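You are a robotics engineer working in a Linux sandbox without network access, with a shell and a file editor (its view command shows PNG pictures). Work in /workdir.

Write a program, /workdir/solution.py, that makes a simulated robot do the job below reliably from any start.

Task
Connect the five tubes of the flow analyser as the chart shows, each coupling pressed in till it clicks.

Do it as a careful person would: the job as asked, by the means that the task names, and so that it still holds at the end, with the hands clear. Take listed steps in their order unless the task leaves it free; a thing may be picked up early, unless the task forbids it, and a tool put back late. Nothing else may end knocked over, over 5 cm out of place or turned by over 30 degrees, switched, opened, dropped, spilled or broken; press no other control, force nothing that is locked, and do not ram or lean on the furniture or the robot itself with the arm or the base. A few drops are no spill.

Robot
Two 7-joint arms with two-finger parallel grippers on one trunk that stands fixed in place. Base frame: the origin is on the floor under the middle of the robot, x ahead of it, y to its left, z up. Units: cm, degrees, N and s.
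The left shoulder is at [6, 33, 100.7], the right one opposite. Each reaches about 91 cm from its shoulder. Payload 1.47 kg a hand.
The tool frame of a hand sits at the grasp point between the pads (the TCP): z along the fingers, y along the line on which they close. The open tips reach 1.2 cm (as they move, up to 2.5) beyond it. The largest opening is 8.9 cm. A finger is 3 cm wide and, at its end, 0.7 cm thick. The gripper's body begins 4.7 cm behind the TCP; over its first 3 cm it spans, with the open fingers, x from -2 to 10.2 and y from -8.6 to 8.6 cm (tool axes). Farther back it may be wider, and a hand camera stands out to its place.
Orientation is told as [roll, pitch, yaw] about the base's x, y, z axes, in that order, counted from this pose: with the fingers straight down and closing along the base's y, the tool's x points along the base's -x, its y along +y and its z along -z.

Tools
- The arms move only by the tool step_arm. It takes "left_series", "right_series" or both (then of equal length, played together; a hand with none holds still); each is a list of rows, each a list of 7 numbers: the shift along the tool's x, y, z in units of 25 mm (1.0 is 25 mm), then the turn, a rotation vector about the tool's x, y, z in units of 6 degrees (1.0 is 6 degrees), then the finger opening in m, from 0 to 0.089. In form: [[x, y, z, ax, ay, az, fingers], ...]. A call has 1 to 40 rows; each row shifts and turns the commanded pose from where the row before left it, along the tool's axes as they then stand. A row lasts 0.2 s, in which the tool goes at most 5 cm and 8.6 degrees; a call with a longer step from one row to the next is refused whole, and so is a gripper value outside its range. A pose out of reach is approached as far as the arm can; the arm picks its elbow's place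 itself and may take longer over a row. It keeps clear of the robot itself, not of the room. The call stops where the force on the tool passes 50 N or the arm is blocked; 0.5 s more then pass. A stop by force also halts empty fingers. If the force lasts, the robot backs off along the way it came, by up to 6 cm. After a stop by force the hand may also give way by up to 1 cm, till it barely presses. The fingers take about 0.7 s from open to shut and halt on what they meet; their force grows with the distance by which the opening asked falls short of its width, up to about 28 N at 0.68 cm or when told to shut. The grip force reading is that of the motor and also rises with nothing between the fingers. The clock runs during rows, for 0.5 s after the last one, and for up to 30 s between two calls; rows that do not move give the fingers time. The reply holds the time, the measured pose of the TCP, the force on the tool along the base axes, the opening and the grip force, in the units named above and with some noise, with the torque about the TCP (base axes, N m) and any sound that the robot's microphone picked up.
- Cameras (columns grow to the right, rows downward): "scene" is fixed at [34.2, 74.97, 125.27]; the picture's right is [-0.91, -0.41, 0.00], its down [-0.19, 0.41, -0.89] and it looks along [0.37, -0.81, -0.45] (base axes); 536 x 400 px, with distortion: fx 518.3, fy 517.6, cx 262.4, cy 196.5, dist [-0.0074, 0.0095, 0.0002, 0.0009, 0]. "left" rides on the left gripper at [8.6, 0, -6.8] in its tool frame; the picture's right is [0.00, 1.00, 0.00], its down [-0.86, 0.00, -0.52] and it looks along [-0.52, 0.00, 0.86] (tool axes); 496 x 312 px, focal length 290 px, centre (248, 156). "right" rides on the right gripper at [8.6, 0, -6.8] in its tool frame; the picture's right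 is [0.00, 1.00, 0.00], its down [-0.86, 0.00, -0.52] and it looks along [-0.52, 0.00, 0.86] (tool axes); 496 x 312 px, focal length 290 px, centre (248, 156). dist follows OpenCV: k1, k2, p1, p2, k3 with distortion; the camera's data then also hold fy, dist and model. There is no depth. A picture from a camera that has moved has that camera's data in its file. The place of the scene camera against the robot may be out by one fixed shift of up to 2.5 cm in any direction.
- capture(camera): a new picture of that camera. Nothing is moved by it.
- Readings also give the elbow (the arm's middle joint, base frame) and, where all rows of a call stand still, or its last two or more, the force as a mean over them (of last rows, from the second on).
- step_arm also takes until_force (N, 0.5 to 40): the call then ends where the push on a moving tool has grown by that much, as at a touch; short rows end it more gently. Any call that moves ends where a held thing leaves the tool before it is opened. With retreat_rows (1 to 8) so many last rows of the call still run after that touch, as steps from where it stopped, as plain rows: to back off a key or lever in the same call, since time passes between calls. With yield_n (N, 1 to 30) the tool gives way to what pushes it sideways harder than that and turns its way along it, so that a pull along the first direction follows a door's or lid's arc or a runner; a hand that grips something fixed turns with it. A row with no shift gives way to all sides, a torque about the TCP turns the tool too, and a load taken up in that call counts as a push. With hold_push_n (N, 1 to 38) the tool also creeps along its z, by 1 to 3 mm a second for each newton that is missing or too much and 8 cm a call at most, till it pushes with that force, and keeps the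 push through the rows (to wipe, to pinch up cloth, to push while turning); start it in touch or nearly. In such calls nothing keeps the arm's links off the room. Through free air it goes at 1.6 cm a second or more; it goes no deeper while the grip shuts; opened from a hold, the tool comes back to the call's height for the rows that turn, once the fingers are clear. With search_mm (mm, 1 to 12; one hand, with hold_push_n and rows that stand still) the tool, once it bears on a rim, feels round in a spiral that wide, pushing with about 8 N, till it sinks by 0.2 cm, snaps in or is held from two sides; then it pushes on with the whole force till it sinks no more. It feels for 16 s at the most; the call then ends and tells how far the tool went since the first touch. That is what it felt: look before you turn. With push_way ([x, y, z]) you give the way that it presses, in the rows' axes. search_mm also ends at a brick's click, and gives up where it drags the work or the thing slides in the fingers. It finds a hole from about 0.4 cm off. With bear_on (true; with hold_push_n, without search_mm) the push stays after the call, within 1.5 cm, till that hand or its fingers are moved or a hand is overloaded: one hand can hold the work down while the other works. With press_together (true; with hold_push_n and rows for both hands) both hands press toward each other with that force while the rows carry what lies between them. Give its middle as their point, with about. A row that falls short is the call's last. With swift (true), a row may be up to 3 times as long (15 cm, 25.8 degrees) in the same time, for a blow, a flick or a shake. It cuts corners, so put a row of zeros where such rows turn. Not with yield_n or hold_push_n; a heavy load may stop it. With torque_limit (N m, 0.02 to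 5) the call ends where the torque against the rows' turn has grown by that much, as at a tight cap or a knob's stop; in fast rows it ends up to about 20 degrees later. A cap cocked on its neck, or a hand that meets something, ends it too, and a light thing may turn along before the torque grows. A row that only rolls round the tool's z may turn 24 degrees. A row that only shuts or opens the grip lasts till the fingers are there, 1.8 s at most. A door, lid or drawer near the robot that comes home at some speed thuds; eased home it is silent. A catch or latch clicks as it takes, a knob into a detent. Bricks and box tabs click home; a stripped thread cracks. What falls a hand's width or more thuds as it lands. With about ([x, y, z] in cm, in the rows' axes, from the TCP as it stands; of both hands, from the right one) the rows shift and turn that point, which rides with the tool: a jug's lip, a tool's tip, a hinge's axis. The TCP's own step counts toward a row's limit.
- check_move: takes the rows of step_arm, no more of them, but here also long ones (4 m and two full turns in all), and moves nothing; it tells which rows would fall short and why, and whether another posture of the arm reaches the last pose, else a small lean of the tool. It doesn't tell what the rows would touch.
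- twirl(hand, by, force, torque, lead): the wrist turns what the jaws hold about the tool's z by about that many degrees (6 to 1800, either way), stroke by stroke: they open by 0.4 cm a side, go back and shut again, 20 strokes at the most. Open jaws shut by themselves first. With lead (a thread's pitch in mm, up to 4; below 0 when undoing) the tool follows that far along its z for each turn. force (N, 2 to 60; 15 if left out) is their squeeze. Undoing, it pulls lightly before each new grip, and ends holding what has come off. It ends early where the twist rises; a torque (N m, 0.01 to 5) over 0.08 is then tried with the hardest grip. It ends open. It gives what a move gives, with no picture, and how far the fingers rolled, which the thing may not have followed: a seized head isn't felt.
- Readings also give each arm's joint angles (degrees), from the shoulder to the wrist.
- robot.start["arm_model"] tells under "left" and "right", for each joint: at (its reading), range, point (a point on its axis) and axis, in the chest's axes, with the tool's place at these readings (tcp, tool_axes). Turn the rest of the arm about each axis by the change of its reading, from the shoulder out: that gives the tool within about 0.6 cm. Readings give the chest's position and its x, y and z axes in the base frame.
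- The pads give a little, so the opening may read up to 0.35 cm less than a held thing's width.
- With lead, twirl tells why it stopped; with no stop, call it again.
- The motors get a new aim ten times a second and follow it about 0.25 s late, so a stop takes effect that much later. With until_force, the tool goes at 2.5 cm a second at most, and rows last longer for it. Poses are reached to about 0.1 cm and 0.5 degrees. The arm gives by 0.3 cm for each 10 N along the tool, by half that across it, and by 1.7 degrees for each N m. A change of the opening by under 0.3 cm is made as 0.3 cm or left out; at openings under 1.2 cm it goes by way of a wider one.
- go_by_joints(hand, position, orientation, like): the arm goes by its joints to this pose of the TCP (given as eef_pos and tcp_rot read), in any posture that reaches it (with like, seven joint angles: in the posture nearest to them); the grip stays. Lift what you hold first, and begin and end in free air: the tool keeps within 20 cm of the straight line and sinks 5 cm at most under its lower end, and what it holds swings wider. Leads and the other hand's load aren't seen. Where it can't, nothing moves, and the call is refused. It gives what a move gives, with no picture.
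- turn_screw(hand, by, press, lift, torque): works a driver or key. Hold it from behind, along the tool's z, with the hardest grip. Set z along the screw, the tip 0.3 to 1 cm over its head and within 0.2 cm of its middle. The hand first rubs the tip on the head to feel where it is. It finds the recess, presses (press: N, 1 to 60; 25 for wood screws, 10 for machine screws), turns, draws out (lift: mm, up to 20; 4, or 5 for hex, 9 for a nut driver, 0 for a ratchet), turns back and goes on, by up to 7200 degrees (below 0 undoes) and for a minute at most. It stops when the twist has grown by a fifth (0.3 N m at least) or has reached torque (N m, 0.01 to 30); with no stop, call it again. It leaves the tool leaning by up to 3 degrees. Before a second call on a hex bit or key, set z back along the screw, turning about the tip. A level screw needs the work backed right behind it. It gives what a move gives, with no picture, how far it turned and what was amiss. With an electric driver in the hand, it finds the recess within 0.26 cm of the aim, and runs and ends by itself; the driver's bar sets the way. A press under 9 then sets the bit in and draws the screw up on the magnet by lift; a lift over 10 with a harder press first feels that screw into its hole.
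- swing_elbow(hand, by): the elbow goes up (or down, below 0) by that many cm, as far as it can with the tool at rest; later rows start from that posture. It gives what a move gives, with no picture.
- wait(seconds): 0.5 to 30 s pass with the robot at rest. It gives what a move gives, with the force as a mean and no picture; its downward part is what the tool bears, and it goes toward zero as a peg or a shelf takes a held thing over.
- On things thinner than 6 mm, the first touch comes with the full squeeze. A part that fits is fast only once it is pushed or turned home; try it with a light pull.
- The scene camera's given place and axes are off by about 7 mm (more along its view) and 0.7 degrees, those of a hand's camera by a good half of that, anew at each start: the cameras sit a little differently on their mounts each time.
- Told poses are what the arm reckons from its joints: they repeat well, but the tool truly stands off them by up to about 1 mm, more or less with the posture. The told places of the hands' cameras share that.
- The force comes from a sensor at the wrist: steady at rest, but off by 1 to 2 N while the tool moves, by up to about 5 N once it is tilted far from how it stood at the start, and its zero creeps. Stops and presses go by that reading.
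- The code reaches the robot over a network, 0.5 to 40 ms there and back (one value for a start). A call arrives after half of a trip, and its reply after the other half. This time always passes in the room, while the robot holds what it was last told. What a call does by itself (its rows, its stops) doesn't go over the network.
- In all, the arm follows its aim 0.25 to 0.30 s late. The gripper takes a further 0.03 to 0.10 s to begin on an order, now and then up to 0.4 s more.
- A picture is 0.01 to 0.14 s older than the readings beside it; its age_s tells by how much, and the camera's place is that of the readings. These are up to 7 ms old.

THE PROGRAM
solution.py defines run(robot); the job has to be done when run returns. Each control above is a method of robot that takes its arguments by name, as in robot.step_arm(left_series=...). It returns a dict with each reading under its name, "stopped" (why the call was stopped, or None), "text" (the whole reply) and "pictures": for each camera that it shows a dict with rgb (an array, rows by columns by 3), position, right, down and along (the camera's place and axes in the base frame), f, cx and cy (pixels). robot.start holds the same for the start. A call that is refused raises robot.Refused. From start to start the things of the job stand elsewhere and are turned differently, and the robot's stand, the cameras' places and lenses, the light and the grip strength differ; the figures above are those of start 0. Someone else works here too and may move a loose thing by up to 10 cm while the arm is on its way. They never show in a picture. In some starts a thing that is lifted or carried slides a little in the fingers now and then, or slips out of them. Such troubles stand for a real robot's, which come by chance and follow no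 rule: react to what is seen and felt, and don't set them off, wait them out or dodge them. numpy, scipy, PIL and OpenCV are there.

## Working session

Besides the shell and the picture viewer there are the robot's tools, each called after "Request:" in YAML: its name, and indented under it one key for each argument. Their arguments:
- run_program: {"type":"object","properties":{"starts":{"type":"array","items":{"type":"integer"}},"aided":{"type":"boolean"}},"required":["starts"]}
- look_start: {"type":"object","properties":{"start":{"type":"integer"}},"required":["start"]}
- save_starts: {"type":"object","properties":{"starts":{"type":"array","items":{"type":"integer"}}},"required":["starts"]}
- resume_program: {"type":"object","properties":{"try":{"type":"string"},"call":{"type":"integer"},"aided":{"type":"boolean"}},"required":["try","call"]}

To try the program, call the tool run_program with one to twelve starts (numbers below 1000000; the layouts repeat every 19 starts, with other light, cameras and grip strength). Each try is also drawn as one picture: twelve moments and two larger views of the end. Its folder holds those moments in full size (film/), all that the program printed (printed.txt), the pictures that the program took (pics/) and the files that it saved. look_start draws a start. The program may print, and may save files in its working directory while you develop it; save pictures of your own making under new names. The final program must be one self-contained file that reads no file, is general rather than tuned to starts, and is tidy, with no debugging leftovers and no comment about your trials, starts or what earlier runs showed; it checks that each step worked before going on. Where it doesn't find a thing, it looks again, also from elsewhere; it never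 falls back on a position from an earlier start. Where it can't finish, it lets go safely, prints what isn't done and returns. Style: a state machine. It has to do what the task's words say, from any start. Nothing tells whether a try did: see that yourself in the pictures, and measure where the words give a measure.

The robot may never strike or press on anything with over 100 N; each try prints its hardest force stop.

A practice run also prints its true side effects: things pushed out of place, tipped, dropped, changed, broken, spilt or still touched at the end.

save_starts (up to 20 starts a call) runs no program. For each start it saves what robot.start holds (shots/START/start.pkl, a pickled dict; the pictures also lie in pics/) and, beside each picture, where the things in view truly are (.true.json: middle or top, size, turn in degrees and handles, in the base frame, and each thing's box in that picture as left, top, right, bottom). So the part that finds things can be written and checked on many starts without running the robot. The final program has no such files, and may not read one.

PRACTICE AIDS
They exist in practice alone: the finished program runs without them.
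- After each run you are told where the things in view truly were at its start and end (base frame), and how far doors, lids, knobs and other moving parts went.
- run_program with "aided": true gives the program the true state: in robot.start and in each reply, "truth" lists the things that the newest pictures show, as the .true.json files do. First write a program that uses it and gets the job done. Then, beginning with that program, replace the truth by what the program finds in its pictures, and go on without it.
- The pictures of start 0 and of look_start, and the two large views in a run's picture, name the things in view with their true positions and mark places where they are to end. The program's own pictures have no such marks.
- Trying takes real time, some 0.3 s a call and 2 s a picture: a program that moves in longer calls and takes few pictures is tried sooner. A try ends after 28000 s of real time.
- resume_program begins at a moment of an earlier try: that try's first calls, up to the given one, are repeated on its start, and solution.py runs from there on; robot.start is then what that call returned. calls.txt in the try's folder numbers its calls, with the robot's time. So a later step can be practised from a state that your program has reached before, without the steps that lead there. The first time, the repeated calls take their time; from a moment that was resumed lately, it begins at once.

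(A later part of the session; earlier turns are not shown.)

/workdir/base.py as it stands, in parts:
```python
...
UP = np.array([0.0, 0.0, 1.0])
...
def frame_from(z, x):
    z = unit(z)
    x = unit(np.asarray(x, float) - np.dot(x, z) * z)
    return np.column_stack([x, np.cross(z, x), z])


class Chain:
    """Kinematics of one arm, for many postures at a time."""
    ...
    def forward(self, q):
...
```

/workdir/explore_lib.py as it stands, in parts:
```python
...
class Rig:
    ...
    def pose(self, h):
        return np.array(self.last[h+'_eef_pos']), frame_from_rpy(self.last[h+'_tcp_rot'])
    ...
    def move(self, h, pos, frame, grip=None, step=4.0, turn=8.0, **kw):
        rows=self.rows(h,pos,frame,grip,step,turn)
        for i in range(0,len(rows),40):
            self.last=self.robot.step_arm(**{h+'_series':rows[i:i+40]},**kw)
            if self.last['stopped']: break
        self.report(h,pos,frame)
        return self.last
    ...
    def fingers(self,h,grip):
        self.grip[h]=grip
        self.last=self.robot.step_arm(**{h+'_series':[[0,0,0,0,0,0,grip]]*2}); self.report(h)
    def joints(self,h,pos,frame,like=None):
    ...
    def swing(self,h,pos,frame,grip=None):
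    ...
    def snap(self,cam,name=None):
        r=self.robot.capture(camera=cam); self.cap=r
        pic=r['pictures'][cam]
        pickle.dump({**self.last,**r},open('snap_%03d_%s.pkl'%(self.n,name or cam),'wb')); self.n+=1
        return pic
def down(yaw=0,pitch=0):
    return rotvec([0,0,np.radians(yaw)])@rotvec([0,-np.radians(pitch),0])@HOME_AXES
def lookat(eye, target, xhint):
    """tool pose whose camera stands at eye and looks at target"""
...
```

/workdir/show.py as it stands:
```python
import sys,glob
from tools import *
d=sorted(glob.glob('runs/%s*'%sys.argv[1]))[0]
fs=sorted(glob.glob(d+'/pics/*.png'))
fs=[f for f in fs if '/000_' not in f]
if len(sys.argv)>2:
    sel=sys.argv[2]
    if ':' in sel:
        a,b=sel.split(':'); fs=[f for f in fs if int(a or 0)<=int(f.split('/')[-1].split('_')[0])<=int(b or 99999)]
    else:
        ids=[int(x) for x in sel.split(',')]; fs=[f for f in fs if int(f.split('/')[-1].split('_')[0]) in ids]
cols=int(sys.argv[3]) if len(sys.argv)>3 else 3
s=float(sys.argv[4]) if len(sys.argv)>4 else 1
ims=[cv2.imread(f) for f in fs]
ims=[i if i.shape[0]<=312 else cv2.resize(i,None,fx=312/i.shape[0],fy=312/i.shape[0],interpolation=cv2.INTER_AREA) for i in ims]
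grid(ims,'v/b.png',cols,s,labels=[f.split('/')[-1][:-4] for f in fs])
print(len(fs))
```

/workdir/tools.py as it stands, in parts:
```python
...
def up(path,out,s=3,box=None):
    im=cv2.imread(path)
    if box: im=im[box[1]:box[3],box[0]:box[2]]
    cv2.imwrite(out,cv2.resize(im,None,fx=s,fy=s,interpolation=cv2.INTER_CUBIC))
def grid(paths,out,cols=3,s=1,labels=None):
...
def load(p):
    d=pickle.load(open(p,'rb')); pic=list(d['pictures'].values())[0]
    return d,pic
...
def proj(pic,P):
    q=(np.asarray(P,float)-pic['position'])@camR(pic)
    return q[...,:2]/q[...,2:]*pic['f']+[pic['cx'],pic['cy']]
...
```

Request:
run_program:
  starts: [0]
  aided: true

```text
start 0: the program ran to its end; ended at 26 s after 28 calls; force stops 0; side effects: fa red tube is still touched; picture: runs/008_start0/film.png
truly, at the start (base frame, cm): red tube middle [59.0, 18.4, 73.6]; red coupling middle [59.3, 9.4, 73.8], turned 20.0 degrees; red coupling middle [71.4, 24.2, 73.8], turned 54.0 degrees; yellow tube middle [73.7, 9.9, 77.7]; yellow coupling middle [62.2, 15.8, 73.9], turned 112.0 degrees; blue tube middle [68.4, 29.1, 74.4]; blue coupling middle [60.4, 27.8, 73.7], turned -86.0 degrees; blue coupling middle [75.6, 23.6, 74.0], turned -162.0 degrees; green tube middle [71.9, -30.4, 74.5]; green coupling middle [62.7, -25.6, 73.8], turned 70.0 degrees; green coupling middle [82.5, -22.6, 73.8], turned 75.0 degrees; orange tube middle [81.9, -37.6, 76.0]; orange coupling middle [78.1, -34.5, 73.7], turned -80.0 degrees; orange coupling middle [84.6, -33.5, 73.7], turned 105.0 degrees
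truly, at the end (base frame, cm): red tube middle [55.0, 11.1, 91.9]; red coupling middle [62.4, 12.0, 92.3], turned 85.0 degrees; red coupling middle [52.9, 11.5, 78.7], turned 94.0 degrees; yellow tube middle [73.7, 9.9, 77.7]; yellow coupling middle [62.2, 15.8, 73.9], turned 112.0 degrees; blue tube middle [68.4, 29.1, 74.4]; blue coupling middle [60.4, 27.8, 73.7], turned -86.0 degrees; blue coupling middle [75.6, 23.6, 74.0], turned -162.0 degrees; green tube middle [71.9, -30.4, 74.5]; green coupling middle [62.7, -25.6, 73.8], turned 70.0 degrees; orange tube middle [81.9, -37.6, 76.0]; orange coupling middle [78.1, -34.5, 73.7], turned -80.0 degrees; orange coupling middle [84.6, -33.5, 73.7], turned 105.0 degrees
 [] 
t9.8 real8 left [54.22 13.87 78.54] err [ 0.02  0.07 -0.06] 0.2 F [0.0, 0.3, -0.2] w 2.48 0.1 q [45.2, 26.7, -24.5, 116.7, 16.6, 39.9, -79.8] None [] 
t11.5 real10 left [54.17 13.75 75.61] err [-0.03 -0.05  0.01] 0.2 F [0.2, 0.0, 0.3] w 2.48 0.0 q [43.7, 30.3, -22.3, 116.8, 18.6, 36.2, -81.0] None [] 
t12.8 real13 left [54.18 13.75 75.61]  F [0.3, 0.0, 0.1] w 0.32 27.7 q [43.7, 30.3, -22.3, 116.8, 18.6, 36.2, -81.0] None [] 
t16.0 real19 left [ 58.08  11.09 100.15] err [0.08 0.09 0.15] 0.4 F [-0.1, -0.2, -0.3] w 0.32 27.8 q [44.5, 19.2, -26.5, 88.7, 9.3, 74.2, -73.2] None [] 
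[{'name': 'red coupling', 'centre': [59.2, 6.8, 92.6], 'size': [1.5, 2.1, 4.3], 'yaw': -5.0, 'tilt': 69, 'foot_top_z': [90.8, 94.4]}, {'name': 'red coupling', 'centre': [62.1, 19.1, 79.6], 'size': [1.5, 2.1, 4.3], 'yaw': 2.0, 'tilt': 27, 'foot_top_z': [77.1, 82.1]}]
[{'name': 'red coupling', 'centre': [59.1, 6.8, 92.5], 'size': [1.5, 2.1, 4.3], 'yaw': -4.0, 'tilt': 69, 'foot_top_z': [90.8, 94.3]}, {'name': 'red coupling', 'centre': [59.1, 17.1, 78.9], 'size': [1.5, 2.1, 4.3], 'yaw': 5.0, 'tilt': 33, 'foot_top_z': [76.5, 81.3]}]
[{'name': 'red coupling', 'centre': [59.0, 6.8, 92.5], 'size': [1.5, 2.1, 4.3], 'yaw': -4.0, 'tilt': 69, 'foot_top_z': [90.8, 94.3]}, {'name': 'red coupling', 'centre': [58.3, 16.6, 78.8], 'size': [1.5, 2.1, 4.3], 'yaw': 5.0, 'tilt': 35, 'foot_top_z': [76.4, 81.2]}]
t21.0 real30 left [57.95 10.99 99.94] err [-0.05 -0.01 -0.06] 0.1 F [-0.5, 0.1, -0.3] w 0.32 28.1 q [51.2, 20.3, -34.4, 89.2, 11.8, 74.0, -29.6] None [] 
[{'name': 'red coupling', 'centre': [61.7, 8.6, 92.3], 'size': [1.5, 2.1, 4.3], 'yaw': 40.0, 'tilt': 69, 'foot_top_z': [90.5, 94.1]}, {'name': 'red coupling', 'centre': [55.6, 15.6, 78.7], 'size': [1.5, 2.1, 4.3], 'yaw': 49.0, 'tilt': 37, 'foot_top_z': [76.3, 81.1]}]
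[{'name': 'red coupling', 'centre': [61.7, 8.6, 92.3], 'size': [1.5, 2.1, 4.3], 'yaw': 41.0, 'tilt': 69, 'foot_top_z': [90.5, 94.1]}, {'name': 'red coupling', 'centre': [54.6, 15.0, 78.6], 'size': [1.5, 2.1, 4.3], 'yaw': 49.0, 'tilt': 36, 'foot_top_z': [76.2, 81.1]}]
t24.9 real38 left [58.07 11.06 99.97] err [ 0.07  0.06 -0.03] 0.3 F [0.1, 0.3, -0.1] w 0.32 28.1 q [56.7, 22.2, -41.8, 88.7, 15.0, 74.9, 12.9] None [] 
[{'name': 'red coupling', 'centre': [62.4, 12.0, 92.3], 'size': [1.5, 2.1, 4.3], 'yaw': 85.0, 'tilt': 69, 'foot_top_z': [90.5, 94.1]}, {'name': 'red coupling', 'centre': [53.2, 12.6, 78.7], 'size': [1.5, 2.1, 4.3], 'yaw': 94.0, 'tilt': 37, 'foot_top_z': [76.3, 81.1]}]
```

```bash
cd /workdir && python3 show.py 008 : 4
```

```text
14
```

View /workdir/v/b.png

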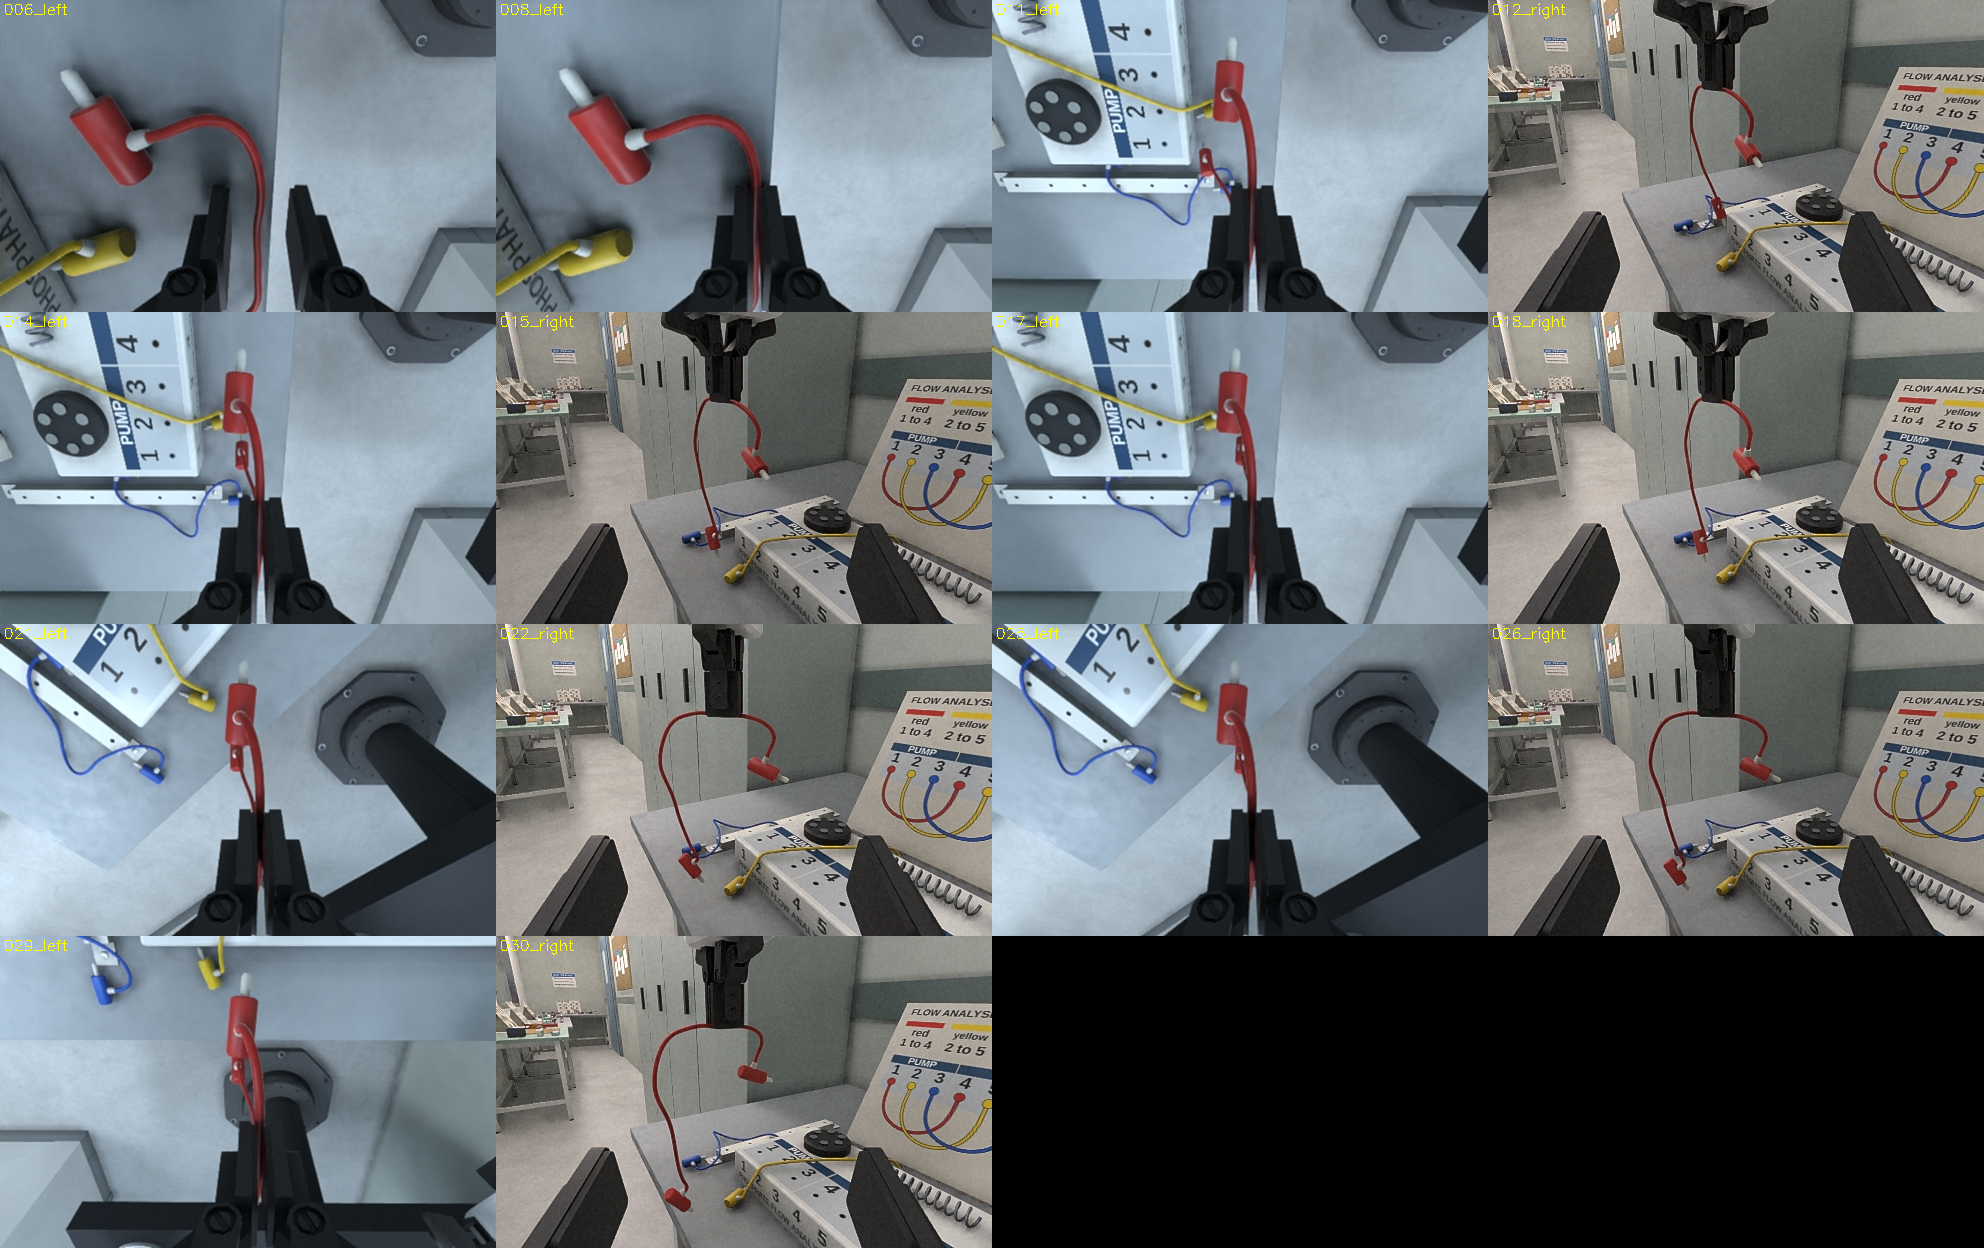

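```bash
cd /workdir && cat > e5.py <<'E'
def truth_pose(g,which,hint,cam='right'):
    g.snap(cam)
    cs=[t for t in g.cap['truth'] if t['name']=='red coupling']
    t=min(cs,key=lambda t:np.linalg.norm(np.array(t['centre'])-which)); print(t)
    return t
def axes(t,hint):
    y=np.radians(t['yaw']); n=np.array([np.cos(y),np.sin(y),0]); h=np.cross(n,UP)
    if h@hint<0: h=-h
    tl=np.radians(t['tilt']); a=h*np.sin(tl)-UP*np.cos(tl); s=h*np.cos(tl)+UP*np.sin(tl)
    return np.array(t['centre'])-0.3*s+2.15*a,a,s
TH=np.radians(40)
PIN=np.array([-0.5-2.2*np.sin(TH),0,2.5+2.2*np.cos(TH)])
def toolpose(tip,a,s):
    R=frame_from(a*np.cos(TH)+s*np.sin(TH),s)
    return tip-R@PIN,R
def run(robot):
    g=Rig(robot)
    R=down(90)
    p=np.array([54.2,13.8,75.6])
    g.swing('left',p+[0,0,22],R,grip=0.025)
    g.move('left',p+[0,0,3],R)
    g.move('left',p,R,until_force=4)
    g.fingers('left',0.0)
    g.move('left',[58,11,108],R,step=2); 
    g.move('left',[64,12,108],down(215),step=2,turn=5); 
    hint=np.array([0.82,0.57,0])
    a=hint*0.6-UP*0.8; s=hint*0.8+UP*0.6
    P,R=toolpose(np.array([61,10,85.]),a,s)
    g.swing('right',P-R[:,2]*12+[0,0,3],R,grip=0.035)
    g.last=robot.wait(seconds=3)
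    tip,a,s=axes(truth_pose(g,[60,10,86],hint),hint)
    P,R=toolpose(tip,a,s)
    g.move('right',P-R[:,2]*5,R); g.snap('right'); 
    g.move('right',P,R,step=1); g.snap('right'); g.snap('left')
    g.fingers('right',0.0); g.snap('right')
    port=np.array([67.5,6.45,77.5])
    P,R=toolpose(port+[0,0,2],-UP,hint)
    g.move('left',[66,18,96],down(215),step=2)
    g.move('right',P,R,step=1.5,turn=4); g.snap('right'); g.snap('left'); g.snap('scene')
    t=truth_pose(g,port,hint)
    P,R=toolpose(port+[0,0,-0.5],-UP,hint)
    g.move('right',P,R,step=0.3,until_force=3); g.snap('right')
    t=truth_pose(g,port,hint)
    g.last=robot.step_arm(right_series=[[0,0,0,0,0,0,0]]*5,hold_push_n=25,search_mm=5,push_way=[float(x) for x in R.T@-UP]); print(g.last['text'])
    t=truth_pose(g,port,hint)
    g.fingers('right',0.03)
    p,R=g.pose('right'); g.move('right',p-R[:,2]*8,R,step=2)
    t=truth_pose(g,port,hint); g.snap('scene')
E
cat base.py explore_lib.py e5.py > solution.py
```

```text
(no output)
```

Request:
run_program:
  starts: [0]
  aided: true

```text
start 0: the program ran to its end; ended at 42 s after 31 calls; force stops 0; side effects: fa red tube is still touched; picture: runs/009_start0/film.png
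truly, at the start (base frame, cm): red tube middle [59.0, 18.4, 73.6]; red coupling middle [59.3, 9.4, 73.8], turned 20.0 degrees; red coupling middle [71.4, 24.2, 73.8], turned 54.0 degrees; yellow tube middle [73.7, 9.9, 77.7]; yellow coupling middle [62.2, 15.8, 73.9], turned 112.0 degrees; blue tube middle [68.4, 29.1, 74.4]; blue coupling middle [60.4, 27.8, 73.7], turned -86.0 degrees; blue coupling middle [75.6, 23.6, 74.0], turned -162.0 degrees; green tube middle [71.9, -30.4, 74.5]; green coupling middle [62.7, -25.6, 73.8], turned 70.0 degrees; green coupling middle [82.5, -22.6, 73.8], turned 75.0 degrees; orange tube middle [81.9, -37.6, 76.0]; orange coupling middle [78.1, -34.5, 73.7], turned -80.0 degrees; orange coupling middle [84.6, -33.5, 73.7], turned 105.0 degrees
truly, at the end (base frame, cm): red tube middle [66.5, 13.5, 89.5]; red coupling middle [69.7, 20.3, 88.3], turned 123.0 degrees; red coupling middle [67.6, 6.7, 79.0], turned 130.0 degrees; yellow tube middle [73.7, 9.9, 77.7]; yellow coupling middle [62.2, 15.8, 73.9], turned 112.0 degrees; yellow coupling middle [83.7, 0.7, 73.8], turned -46.0 degrees; blue tube middle [68.4, 29.1, 74.4]; blue coupling middle [60.4, 27.8, 73.7], turned -86.0 degrees; blue coupling middle [75.6, 23.6, 74.0], turned -162.0 degrees; green tube middle [71.9, -30.4, 74.5]; green coupling middle [62.7, -25.6, 73.8], turned 70.0 degrees; orange tube middle [81.9, -37.6, 76.0]; orange coupling middle [78.1, -34.5, 73.7], turned -80.0 degrees; orange coupling middle [84.6, -33.5, 73.7], turned 105.0 degrees; tubing chart middle [100.5, 0.6, 86.3], turned -88.0 degrees
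, -161.2] None [] 
t31.2 real51 left [66.   18.   96.08] err [0.   0.   0.08] 0.3 F [-0.1, -0.2, 0.3] w 0.32 28.4 q [43.4, 36.6, -43.0, 76.4, 24.7, 76.2, 35.2] None [] 
t33.8 real55 right [66.58  5.72 84.13] err [ 0.08 -0.03  0.19] 0.3 F [0.2, -0.3, 1.1] w 1.48 27.8 q [13.1, 60.8, 47.9, 63.5, 113.2, -36.7, -142.7] None [] 
{'name': 'red coupling', 'centre': [67.8, 6.7, 81.8], 'size': [1.5, 2.1, 4.3], 'yaw': 129.0, 'tilt': 1, 'foot_top_z': [79.6, 83.9]}
t35.9 real62 right [66.42  5.86 82.42] err [-0.08  0.11  0.98] 0.3 F [-0.1, -0.8, 0.1] w 1.48 28.2 q [14.0, 61.4, 46.0, 64.5, 111.8, -35.2, -140.5] stopped in row 7 (right hand): the force on the tool changed by as much as was asked; the commanded pose now lies on the row's line, as far along as the tool got [] 
{'name': 'red coupling', 'centre': [67.7, 6.7, 80.0], 'size': [1.5, 2.1, 4.3], 'yaw': 129.0, 'tilt': 2, 'foot_top_z': [77.9, 82.2]}
t: 39.5
left_eef_pos: [66.02, 18.05, 96.07]
left_tcp_rot: [0.0, 0.2, -145.1]
left_contact_force: [0.2, 0.2, -0.1]
left_mean force: [0.16, 0.3, -0.11]
left_torque: [-0.03, 0.01, 0.02]
left_gripper_width: 0.32
left_grasp_force: 28.2
left_joint angles: [43.4, 36.6, -43.0, 76.4, 24.6, 76.2, 35.3]
left_elbow: [23.41, 21.49, 121.88]
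right_eef_pos: [66.31, 5.75, 81.25]
right_tcp_rot: [-0.2, 41.8, -144.9]
right_contact_force: [-1.0, -1.3, 0.7]
right_mean force: [-2.86, -1.62, 9.81]
right_torque: [0.05, -0.08, 0.02]
right_gripper_width: 1.48
right_grasp_force: 28.5
right_joint angles: [14.5, 57.9, 40.9, 72.1, 108.1, -28.3, -131.7]
right_elbow: [31.2, -22.91, 112.89]
right joints allow a turn about the tool's z of: [350.0, -40.0]
the right tool went since the first touch: [-0.09, -0.09, -0.93]
chest position: [-0.0, -0.0, 100.7]
chest axes: [[1.0, 0.0, 0.0], [0.0, 1.0, 0.0], [0.0, 0.0, 1.0]]
heard: snap
stops so far: 1
stopped in row 5 (right hand): it sank and bears again, or is held from two sides; the commanded pose is now the measured one
{'name': 'red coupling', 'centre': [67.6, 6.7, 79.0], 'size': [1.5, 2.1, 4.3], 'yaw': 130.0, 'tilt': 2, 'foot_top_z': [76.8, 81.1]}
t40.7 real76 right [66.32  5.75 81.25]  F [-0.4, -0.5, 0.2] w 2.96 0.0 q [14.4, 58.0, 41.0, 72.1, 108.1, -28.3, -131.7] None [] 
t42.2 real79 right [62.04  2.69 87.21] err [ 0.06  0.04 -0.  ] 0.3 F [-0.1, -0.9, 0.6] w 2.96 0.1 q [8.5, 41.7, 42.2, 90.4, 111.0, -26.0, -126.2] None [] 
{'name': 'red coupling', 'centre': [67.6, 6.7, 79.0], 'size': [1.5, 2.1, 4.3], 'yaw': 130.0, 'tilt': 1, 'foot_top_z': [76.8, 81.1]}
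```

```bash
cd /workdir && python3 show.py 009 : 4; cut -c1-260 runs/009*/printed.txt | head -24
```

```text
14
ik [ True] [ 22.   9.  -0. 104.   0.  67. -68.]
t3.0 real2 left [54.22 13.83 97.63] err [0.02 0.03 0.03] 0.1 F [0.2, 0.1, 0.7] w 2.48 0.0 q [47.7, 10.3, -28.2, 104.2, 5.3, 66.9, -72.2] None [] 
t4.7 real4 left [54.23 13.85 78.53] err [ 0.03  0.05 -0.07] 0.2 F [0.0, 0.2, 0.1] w 2.48 0.1 q [44.5, 26.7, -23.8, 116.6, 16.5, 40.0, -80.0] None [] 
t6.4 real5 left [54.25 13.72 75.63] err [ 0.05 -0.08  0.03] 0.2 F [0.3, 0.1, 0.2] w 2.48 0.1 q [44.8, 30.7, -23.6, 116.6, 19.9, 36.5, -81.8] None [] 
t7.5 real8 left [54.25 13.72 75.61]  F [0.0, 0.2, 0.4] w 0.32 28.3 q [44.8, 30.7, -23.5, 116.6, 19.8, 36.5, -81.8] None [] 
t11.4 real15 left [ 57.87  11.06 108.1 ] err [-0.13  0.06  0.1 ] 0.2 F [0.6, 0.5, -0.4] w 0.32 28.0 q [44.7, 20.1, -28.7, 74.8, 9.6, 87.6, -72.9] None [] 
t17.0 real25 left [ 64.04  11.99 108.17] err [ 0.04 -0.01  0.17] 0.3 F [-0.2, 0.0, 0.0] w 0.32 28.4 q [41.4, 38.9, -43.3, 50.7, 25.6, 97.9, 43.9] None [] 
ik [ True] [ 43.  25.  -0. 148.   8. -70.  -1.]
t18.3 real28 right [ 43.74 -14.09 105.7 ] err [ -4.68 -15.34  12.15] 140.3 F [0.0, -0.3, -0.1] w 3.49 0.0 q [52.7, -19.6, -22.2, 122.5, -9.0, 67.5, -131.0] stopped in row 5 (right hand): the arm was blocked (forearm on something outside); the commanded pose is
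{'name': 'red coupling', 'centre': [59.7, 9.0, 86.9], 'size': [1.5, 2.1, 4.3], 'yaw': 130.0, 'tilt': 36, 'foot_top_z': [84.5, 89.3]}
t26.3 real40 right [54.09  4.27 89.22] err [0.08 0.04 0.16] 0.5 F [0.2, -1.4, 0.4] w 3.49 0.0 q [71.8, 20.8, -34.7, 130.5, 174.8, 44.8, -164.8] None [] 
t27.9 real44 right [57.72  7.3  87.84] err [-0.01 -0.04 -0.01] 0.4 F [0.0, -1.3, 0.7] w 3.49 0.1 q [69.3, 30.3, -32.7, 119.7, 175.0, 42.6, -161.2] None [] 
t29.2 real47 right [57.72  7.3  87.85]  F [0.0, -1.2, 0.5] w 1.51 27.2 q [69.3, 30.3, -32.7, 119.7, 175.1, 42.6, -161.2] None [] 
t31.2 real51 left [66.   18.   96.08] err [0.   0.   0.08] 0.3 F [-0.1, -0.2, 0.3] w 0.32 28.4 q [43.4, 36.6, -43.0, 76.4, 24.7, 76.2, 35.2] None [] 
t33.8 real55 right [66.58  5.72 84.13] err [ 0.08 -0.03  0.19] 0.3 F [0.2, -0.3, 1.1] w 1.48 27.8 q [13.1, 60.8, 47.9, 63.5, 113.2, -36.7, -142.7] None [] 
{'name': 'red coupling', 'centre': [67.8, 6.7, 81.8], 'size': [1.5, 2.1, 4.3], 'yaw': 129.0, 'tilt': 1, 'foot_top_z': [79.6, 83.9]}
t35.9 real62 right [66.42  5.86 82.42] err [-0.08  0.11  0.98] 0.3 F [-0.1, -0.8, 0.1] w 1.48 28.2 q [14.0, 61.4, 46.0, 64.5, 111.8, -35.2, -140.5] stopped in row 7 (right hand): the force on the tool changed by as much as was asked; the commanded pose now lie
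{'name': 'red coupling', 'centre': [67.7, 6.7, 80.0], 'size': [1.5, 2.1, 4.3], 'yaw': 129.0, 'tilt': 2, 'foot_top_z': [77.9, 82.2]}
t: 39.5
left_eef_pos: [66.02, 18.05, 96.07]
left_tcp_rot: [0.0, 0.2, -145.1]
left_contact_force: [0.2, 0.2, -0.1]
left_mean force: [0.16, 0.3, -0.11]
left_torque: [-0.03, 0.01, 0.02]
```

View /workdir/v/b.png

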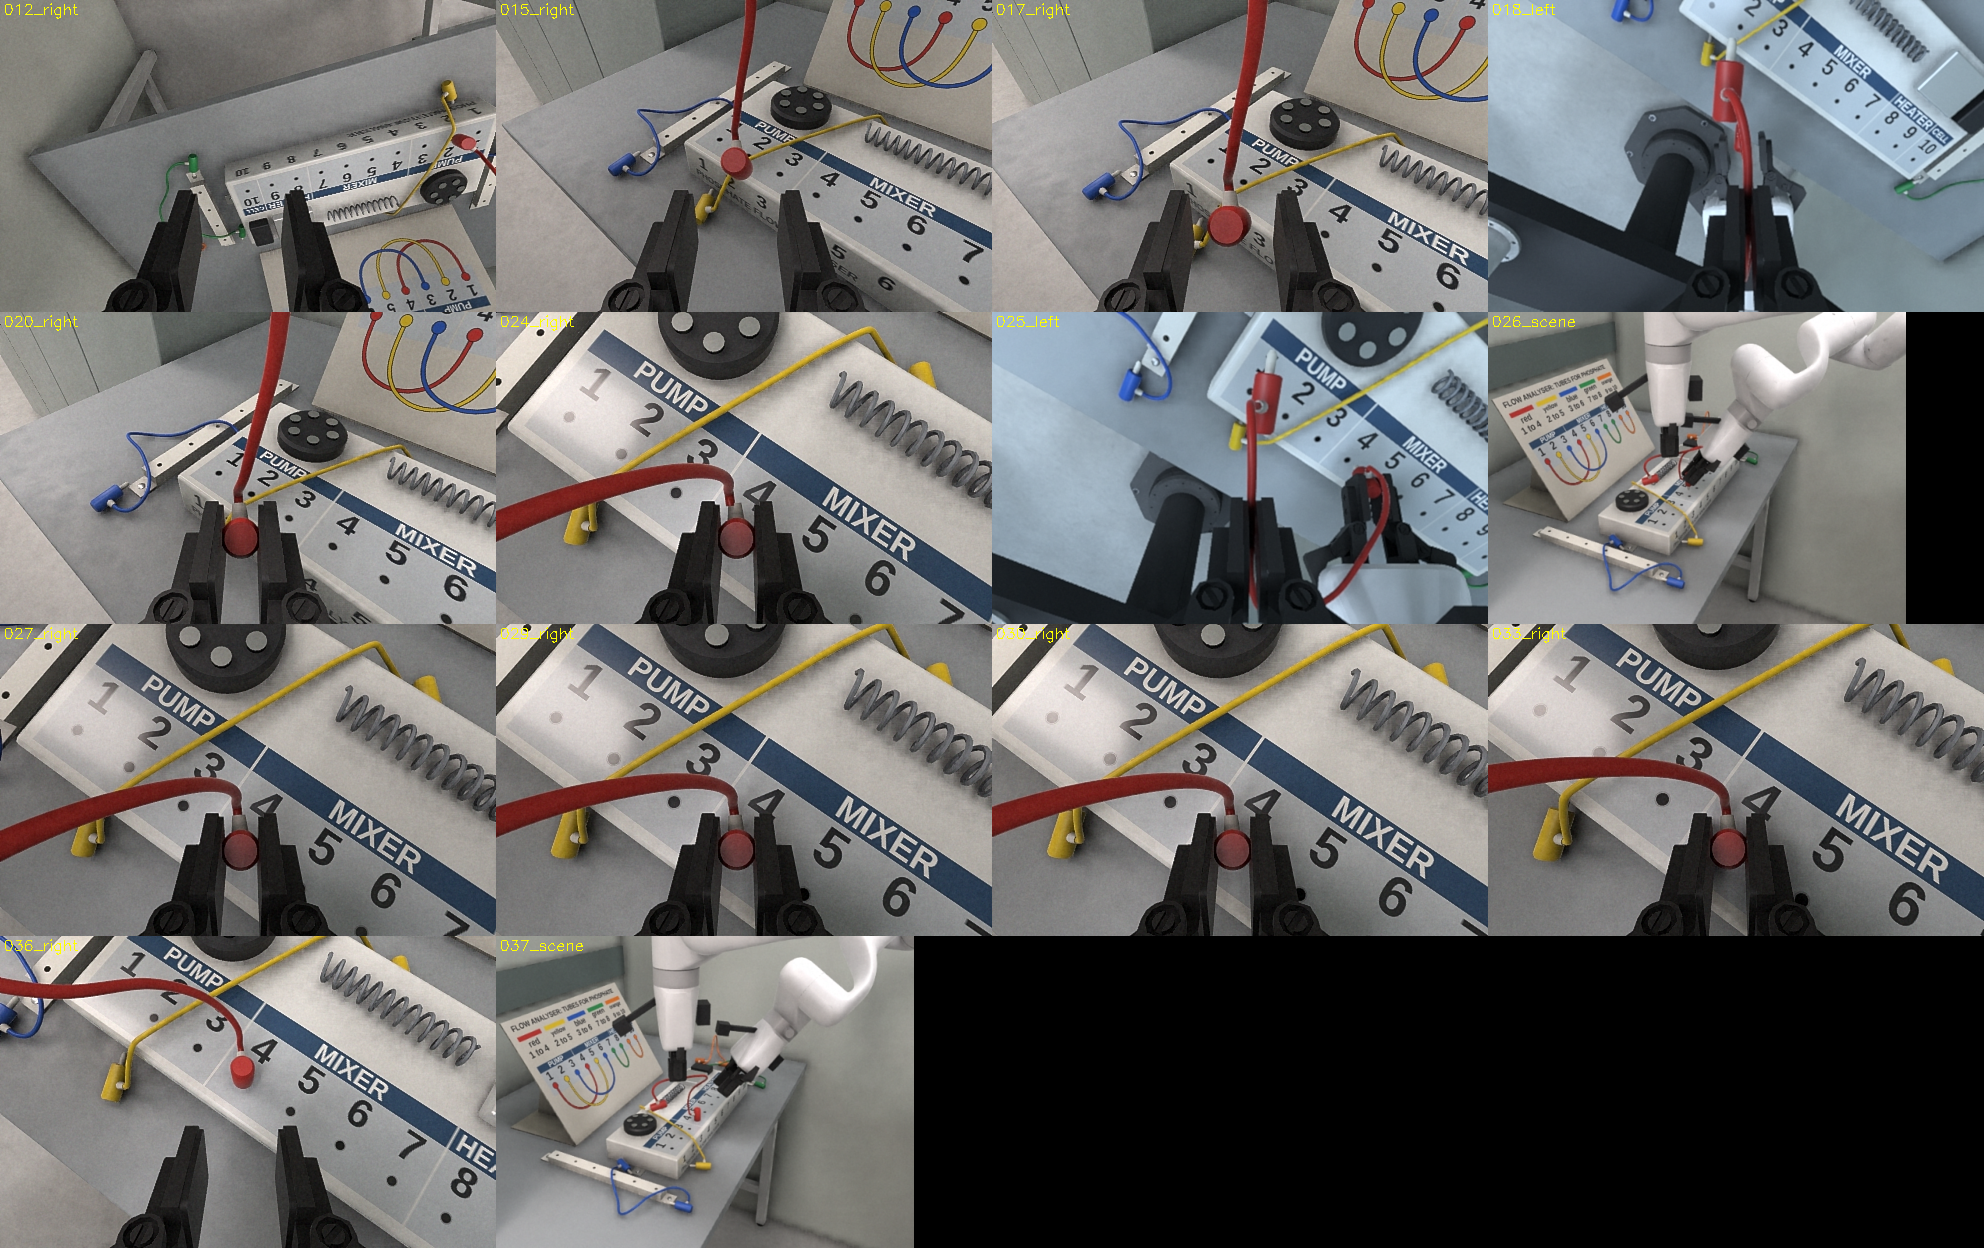

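```bash
cd /workdir
grep -n "blocked" runs/009*/printed.txt | cut -c1-500; grep -n "hardest" runs/009*/printed.txt; cat runs/009*/calls.txt | cut -c1-200 | head -12; python3 -c "
from tools import *
up('shots/8/pics/000_scene.png','v/a.png',2,(200,100,536,400))
up('shots/7/pics/000_scene.png','v/c.png',2,(200,0,536,340))
grid(['v/a.png','v/c.png'],'v/a.png',2)
d=pickle.load(open('shots/8/start.pkl','rb')); print(d['text'])
"
```

```text
9:t18.3 real28 right [ 43.74 -14.09 105.7 ] err [ -4.68 -15.34  12.15] 140.3 F [0.0, -0.3, -0.1] w 3.49 0.0 q [52.7, -19.6, -22.2, 122.5, -9.0, 67.5, -131.0] stopped in row 5 (right hand): the arm was blocked (forearm on something outside); the commanded pose is now the measured one [] 
1 3.0 s step_arm
2 4.7 s step_arm
3 6.4 s step_arm
4 7.5 s step_arm
5 11.4 s step_arm
6 17.0 s step_arm
7 18.3 s step_arm
8 21.9 s wait
9 21.9 s capture
10 26.3 s step_arm
11 26.3 s capture
12 27.9 s step_arm
t: 0.0
left_eef_pos: [32.78, 62.8, 102.34]
left_tcp_rot: [0.0, 0.1, 0.0]
left_contact_force: [0.0, 0.0, 0.0]
left_torque: [0.0, 0.0, 0.0]
left_gripper_width: 8.87
left_grasp_force: 0.1
left_joint angles: [-34.0, -15.4, -12.5, 123.1, -3.5, 72.0, 135.0]
left_elbow: [2.98, 32.41, 130.29]
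right_eef_pos: [44.38, -13.11, 102.53]
right_tcp_rot: [0.0, 0.0, 0.0]
right_contact_force: [0.0, 0.0, 0.0]
right_torque: [0.0, 0.0, 0.0]
right_gripper_width: 8.87
right_grasp_force: 0.1
right_joint angles: [53.1, -9.8, -23.8, 116.9, -4.1, 72.0, -149.1]
right_elbow: [7.5, -34.5, 130.4]
chest position: [-0.0, 0.0, 100.7]
chest axes: [[1.0, -0.0002, 0.0], [0.0002, 1.0, 0.0], [0.0, 0.0, 1.0]]
```

View /workdir/v/a.png

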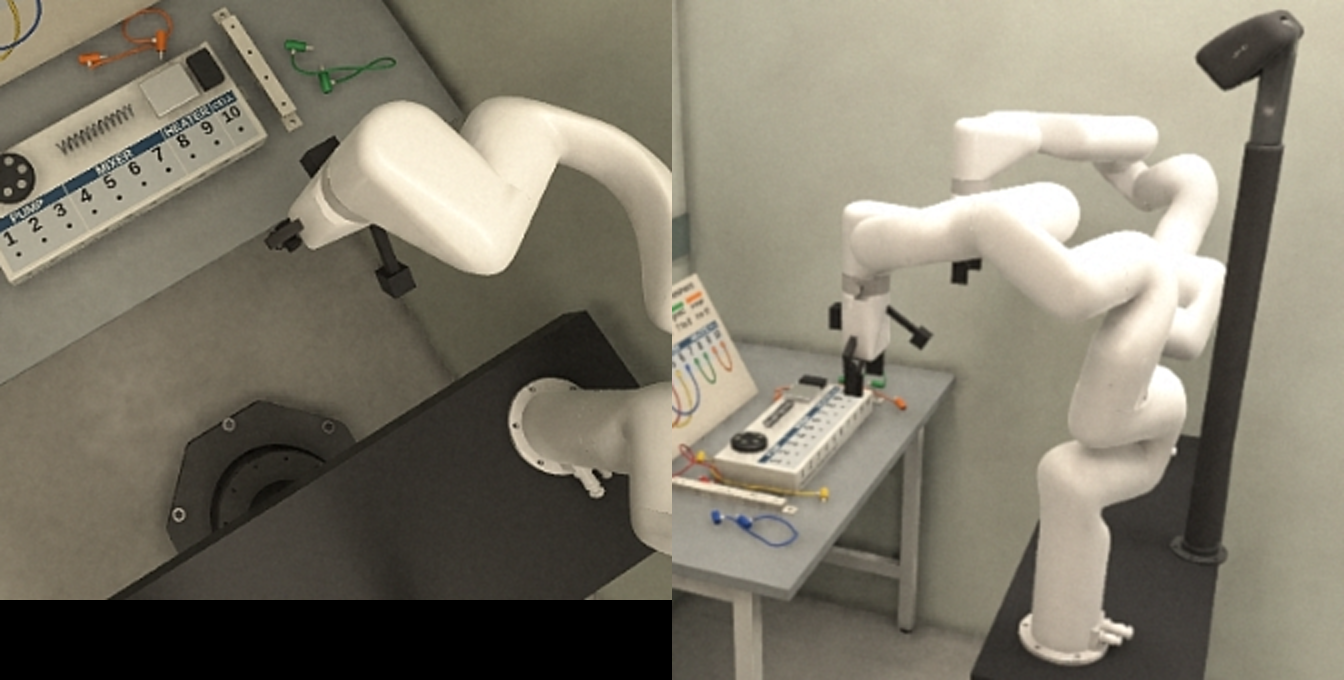

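```bash
cd /workdir && cat > armfit.py <<'E'
from tools import *
from base import *
def spheres(c,q):
    p,R,P,A=[x[0] for x in c.forward(q[None])]
    sg=c.axis[0,2]
    S,U,E,W=P[0],P[2],P[3],P[4]; a2,a3,a4,a5,a6=A[1],A[2]*sg,A[3],A[4]*sg,A[5]
    z=R[:,2]; K=W-34.25*a5
    out=[(S+a2*7,6),(S+a3*10+a2*6,5.5),(S+a3*19,5.2),(U-a3*5-a4*0,5.2),(E,5.5),(E-a4*7.5,5.5),((E+K)/2-a4*8.5+a5*4,4.8),(K+a5*9-a4*6,4.8),(K+a5*15-a4*1,4.8),(K+a5*21,4.8),(W-a5*6+a6*5,4.8),(W+a6*6,4.8),(W-a6*0,4.8),(p-z*25,4.5),(p-z*19,4.2)]
    return out,[S,U,E,K,W,p-z*24.7,p]
ims=[]
for s,box in [(7,(100,0,450,330)),(8,(250,100,536,400)),(1,(300,150,536,400)),(4,(236,0,536,330)),(15,(300,0,536,330))]:
    d=pickle.load(open(f'shots/{s}/start.pkl','rb')); pic=d['pictures']['scene']
    k=2.2
    im=cv2.resize(pic['rgb'][...,::-1],None,fx=k,fy=k,interpolation=cv2.INTER_CUBIC)
    for h,col in (('left',(255,0,0)),('right',(0,0,255))):
        c=Chain(d['arm_model'][h],np.array(d['chest position']),d['chest axes'])
        sp,sk=spheres(c,c.at)
        for x,r in sp:
            dep=(x-pic['position'])@pic['along']
            if dep>10: cv2.circle(im,tuple((proj(pic,x)*k).astype(int).tolist()),int(r*pic['f']/dep*k),col,1)
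        cv2.polylines(im,[(proj(pic,np.array(sk))*k).astype(np.int32)],False,(0,160,0),1)
    b=(np.array(box)*k).astype(int); ims.append(im[b[1]:b[3],b[0]:b[2]])
grid(ims[:4],'v/a.png',2)
E
python3 armfit.py
```

```text
(no output)
```

View /workdir/v/a.png

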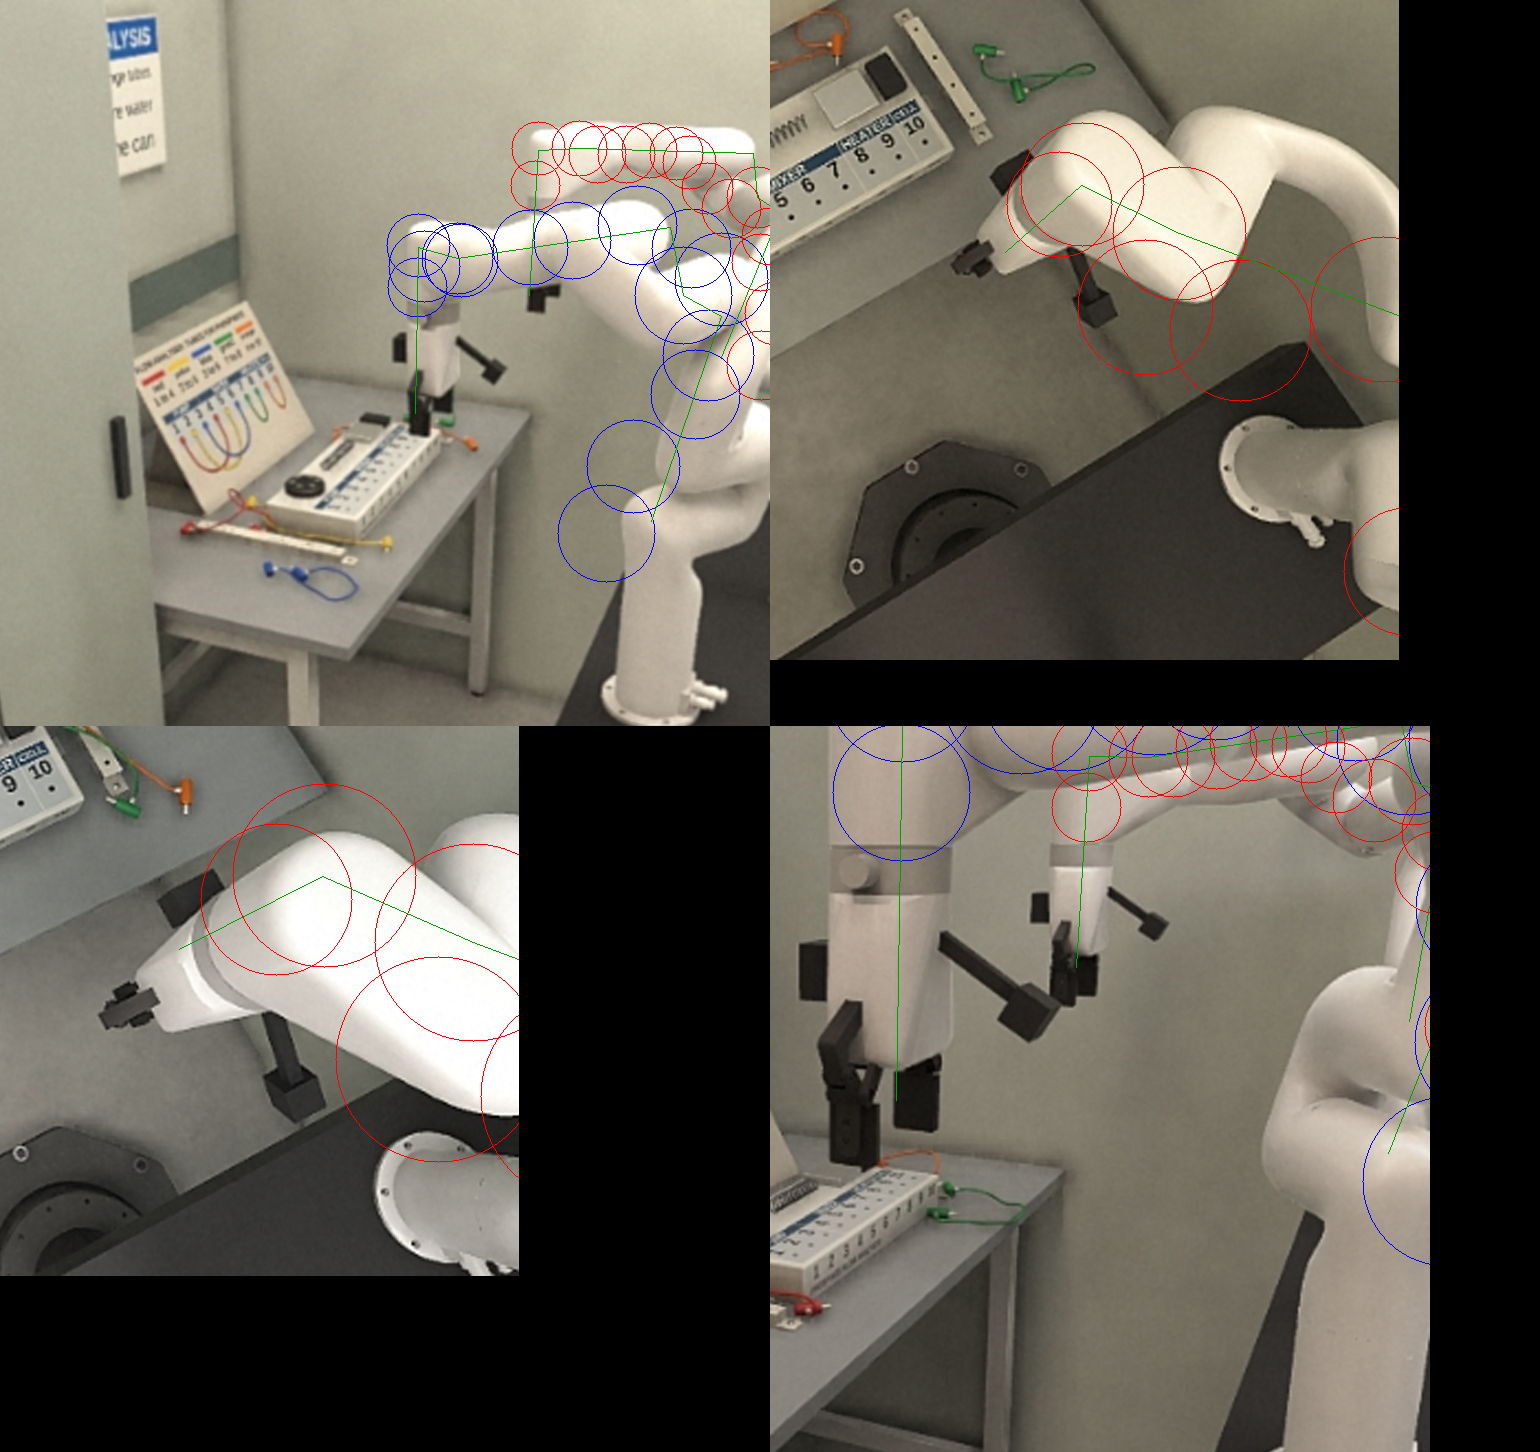

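```bash
cd /workdir && cat > e6.py <<'E'
def goq(g,h,qd):
    c=g.chain[h]; p,R,_,_=c.forward(np.radians([qd])); print('want',qd)
    return g.joints(h,p[0],R[0],like=qd)
def run(robot):
    g=Rig(robot)
    goq(g,'right',[55,15,-40,100,10,75,-100])
    goq(g,'right',[45,25,-50,100,20,75,0])
    goq(g,'right',[30,25,-40,100,20,75,0]); print(g.last['text'])
    goq(g,'right',[10,25,0,100,0,75,0])
    r=robot.check_move(right_series=[[0,0,4,0,0,0,0.05],[8,0,0,0,0,0,0.05],[8,0,0,0,0,0,0.05]]); print(r)
    for eye,tg in [([25,15,135],[25,-33,122]),([28,-5,160],[28,-33,122]),([62,-12,140],[25,-33,122])]:
        e,Re=lookat(eye,tg,[0,0,1])
        g.joints('left',e,Re); g.snap('left')
    goq(g,'right',[40,25,-20,130,0,-50,0])
    goq(g,'right',[30,45,-20,90,0,0,0])
    goq(g,'right',[10,25,0,100,0,75,0])
E
cat base.py explore_lib.py e6.py > solution.py
```

```text
(no output)
```

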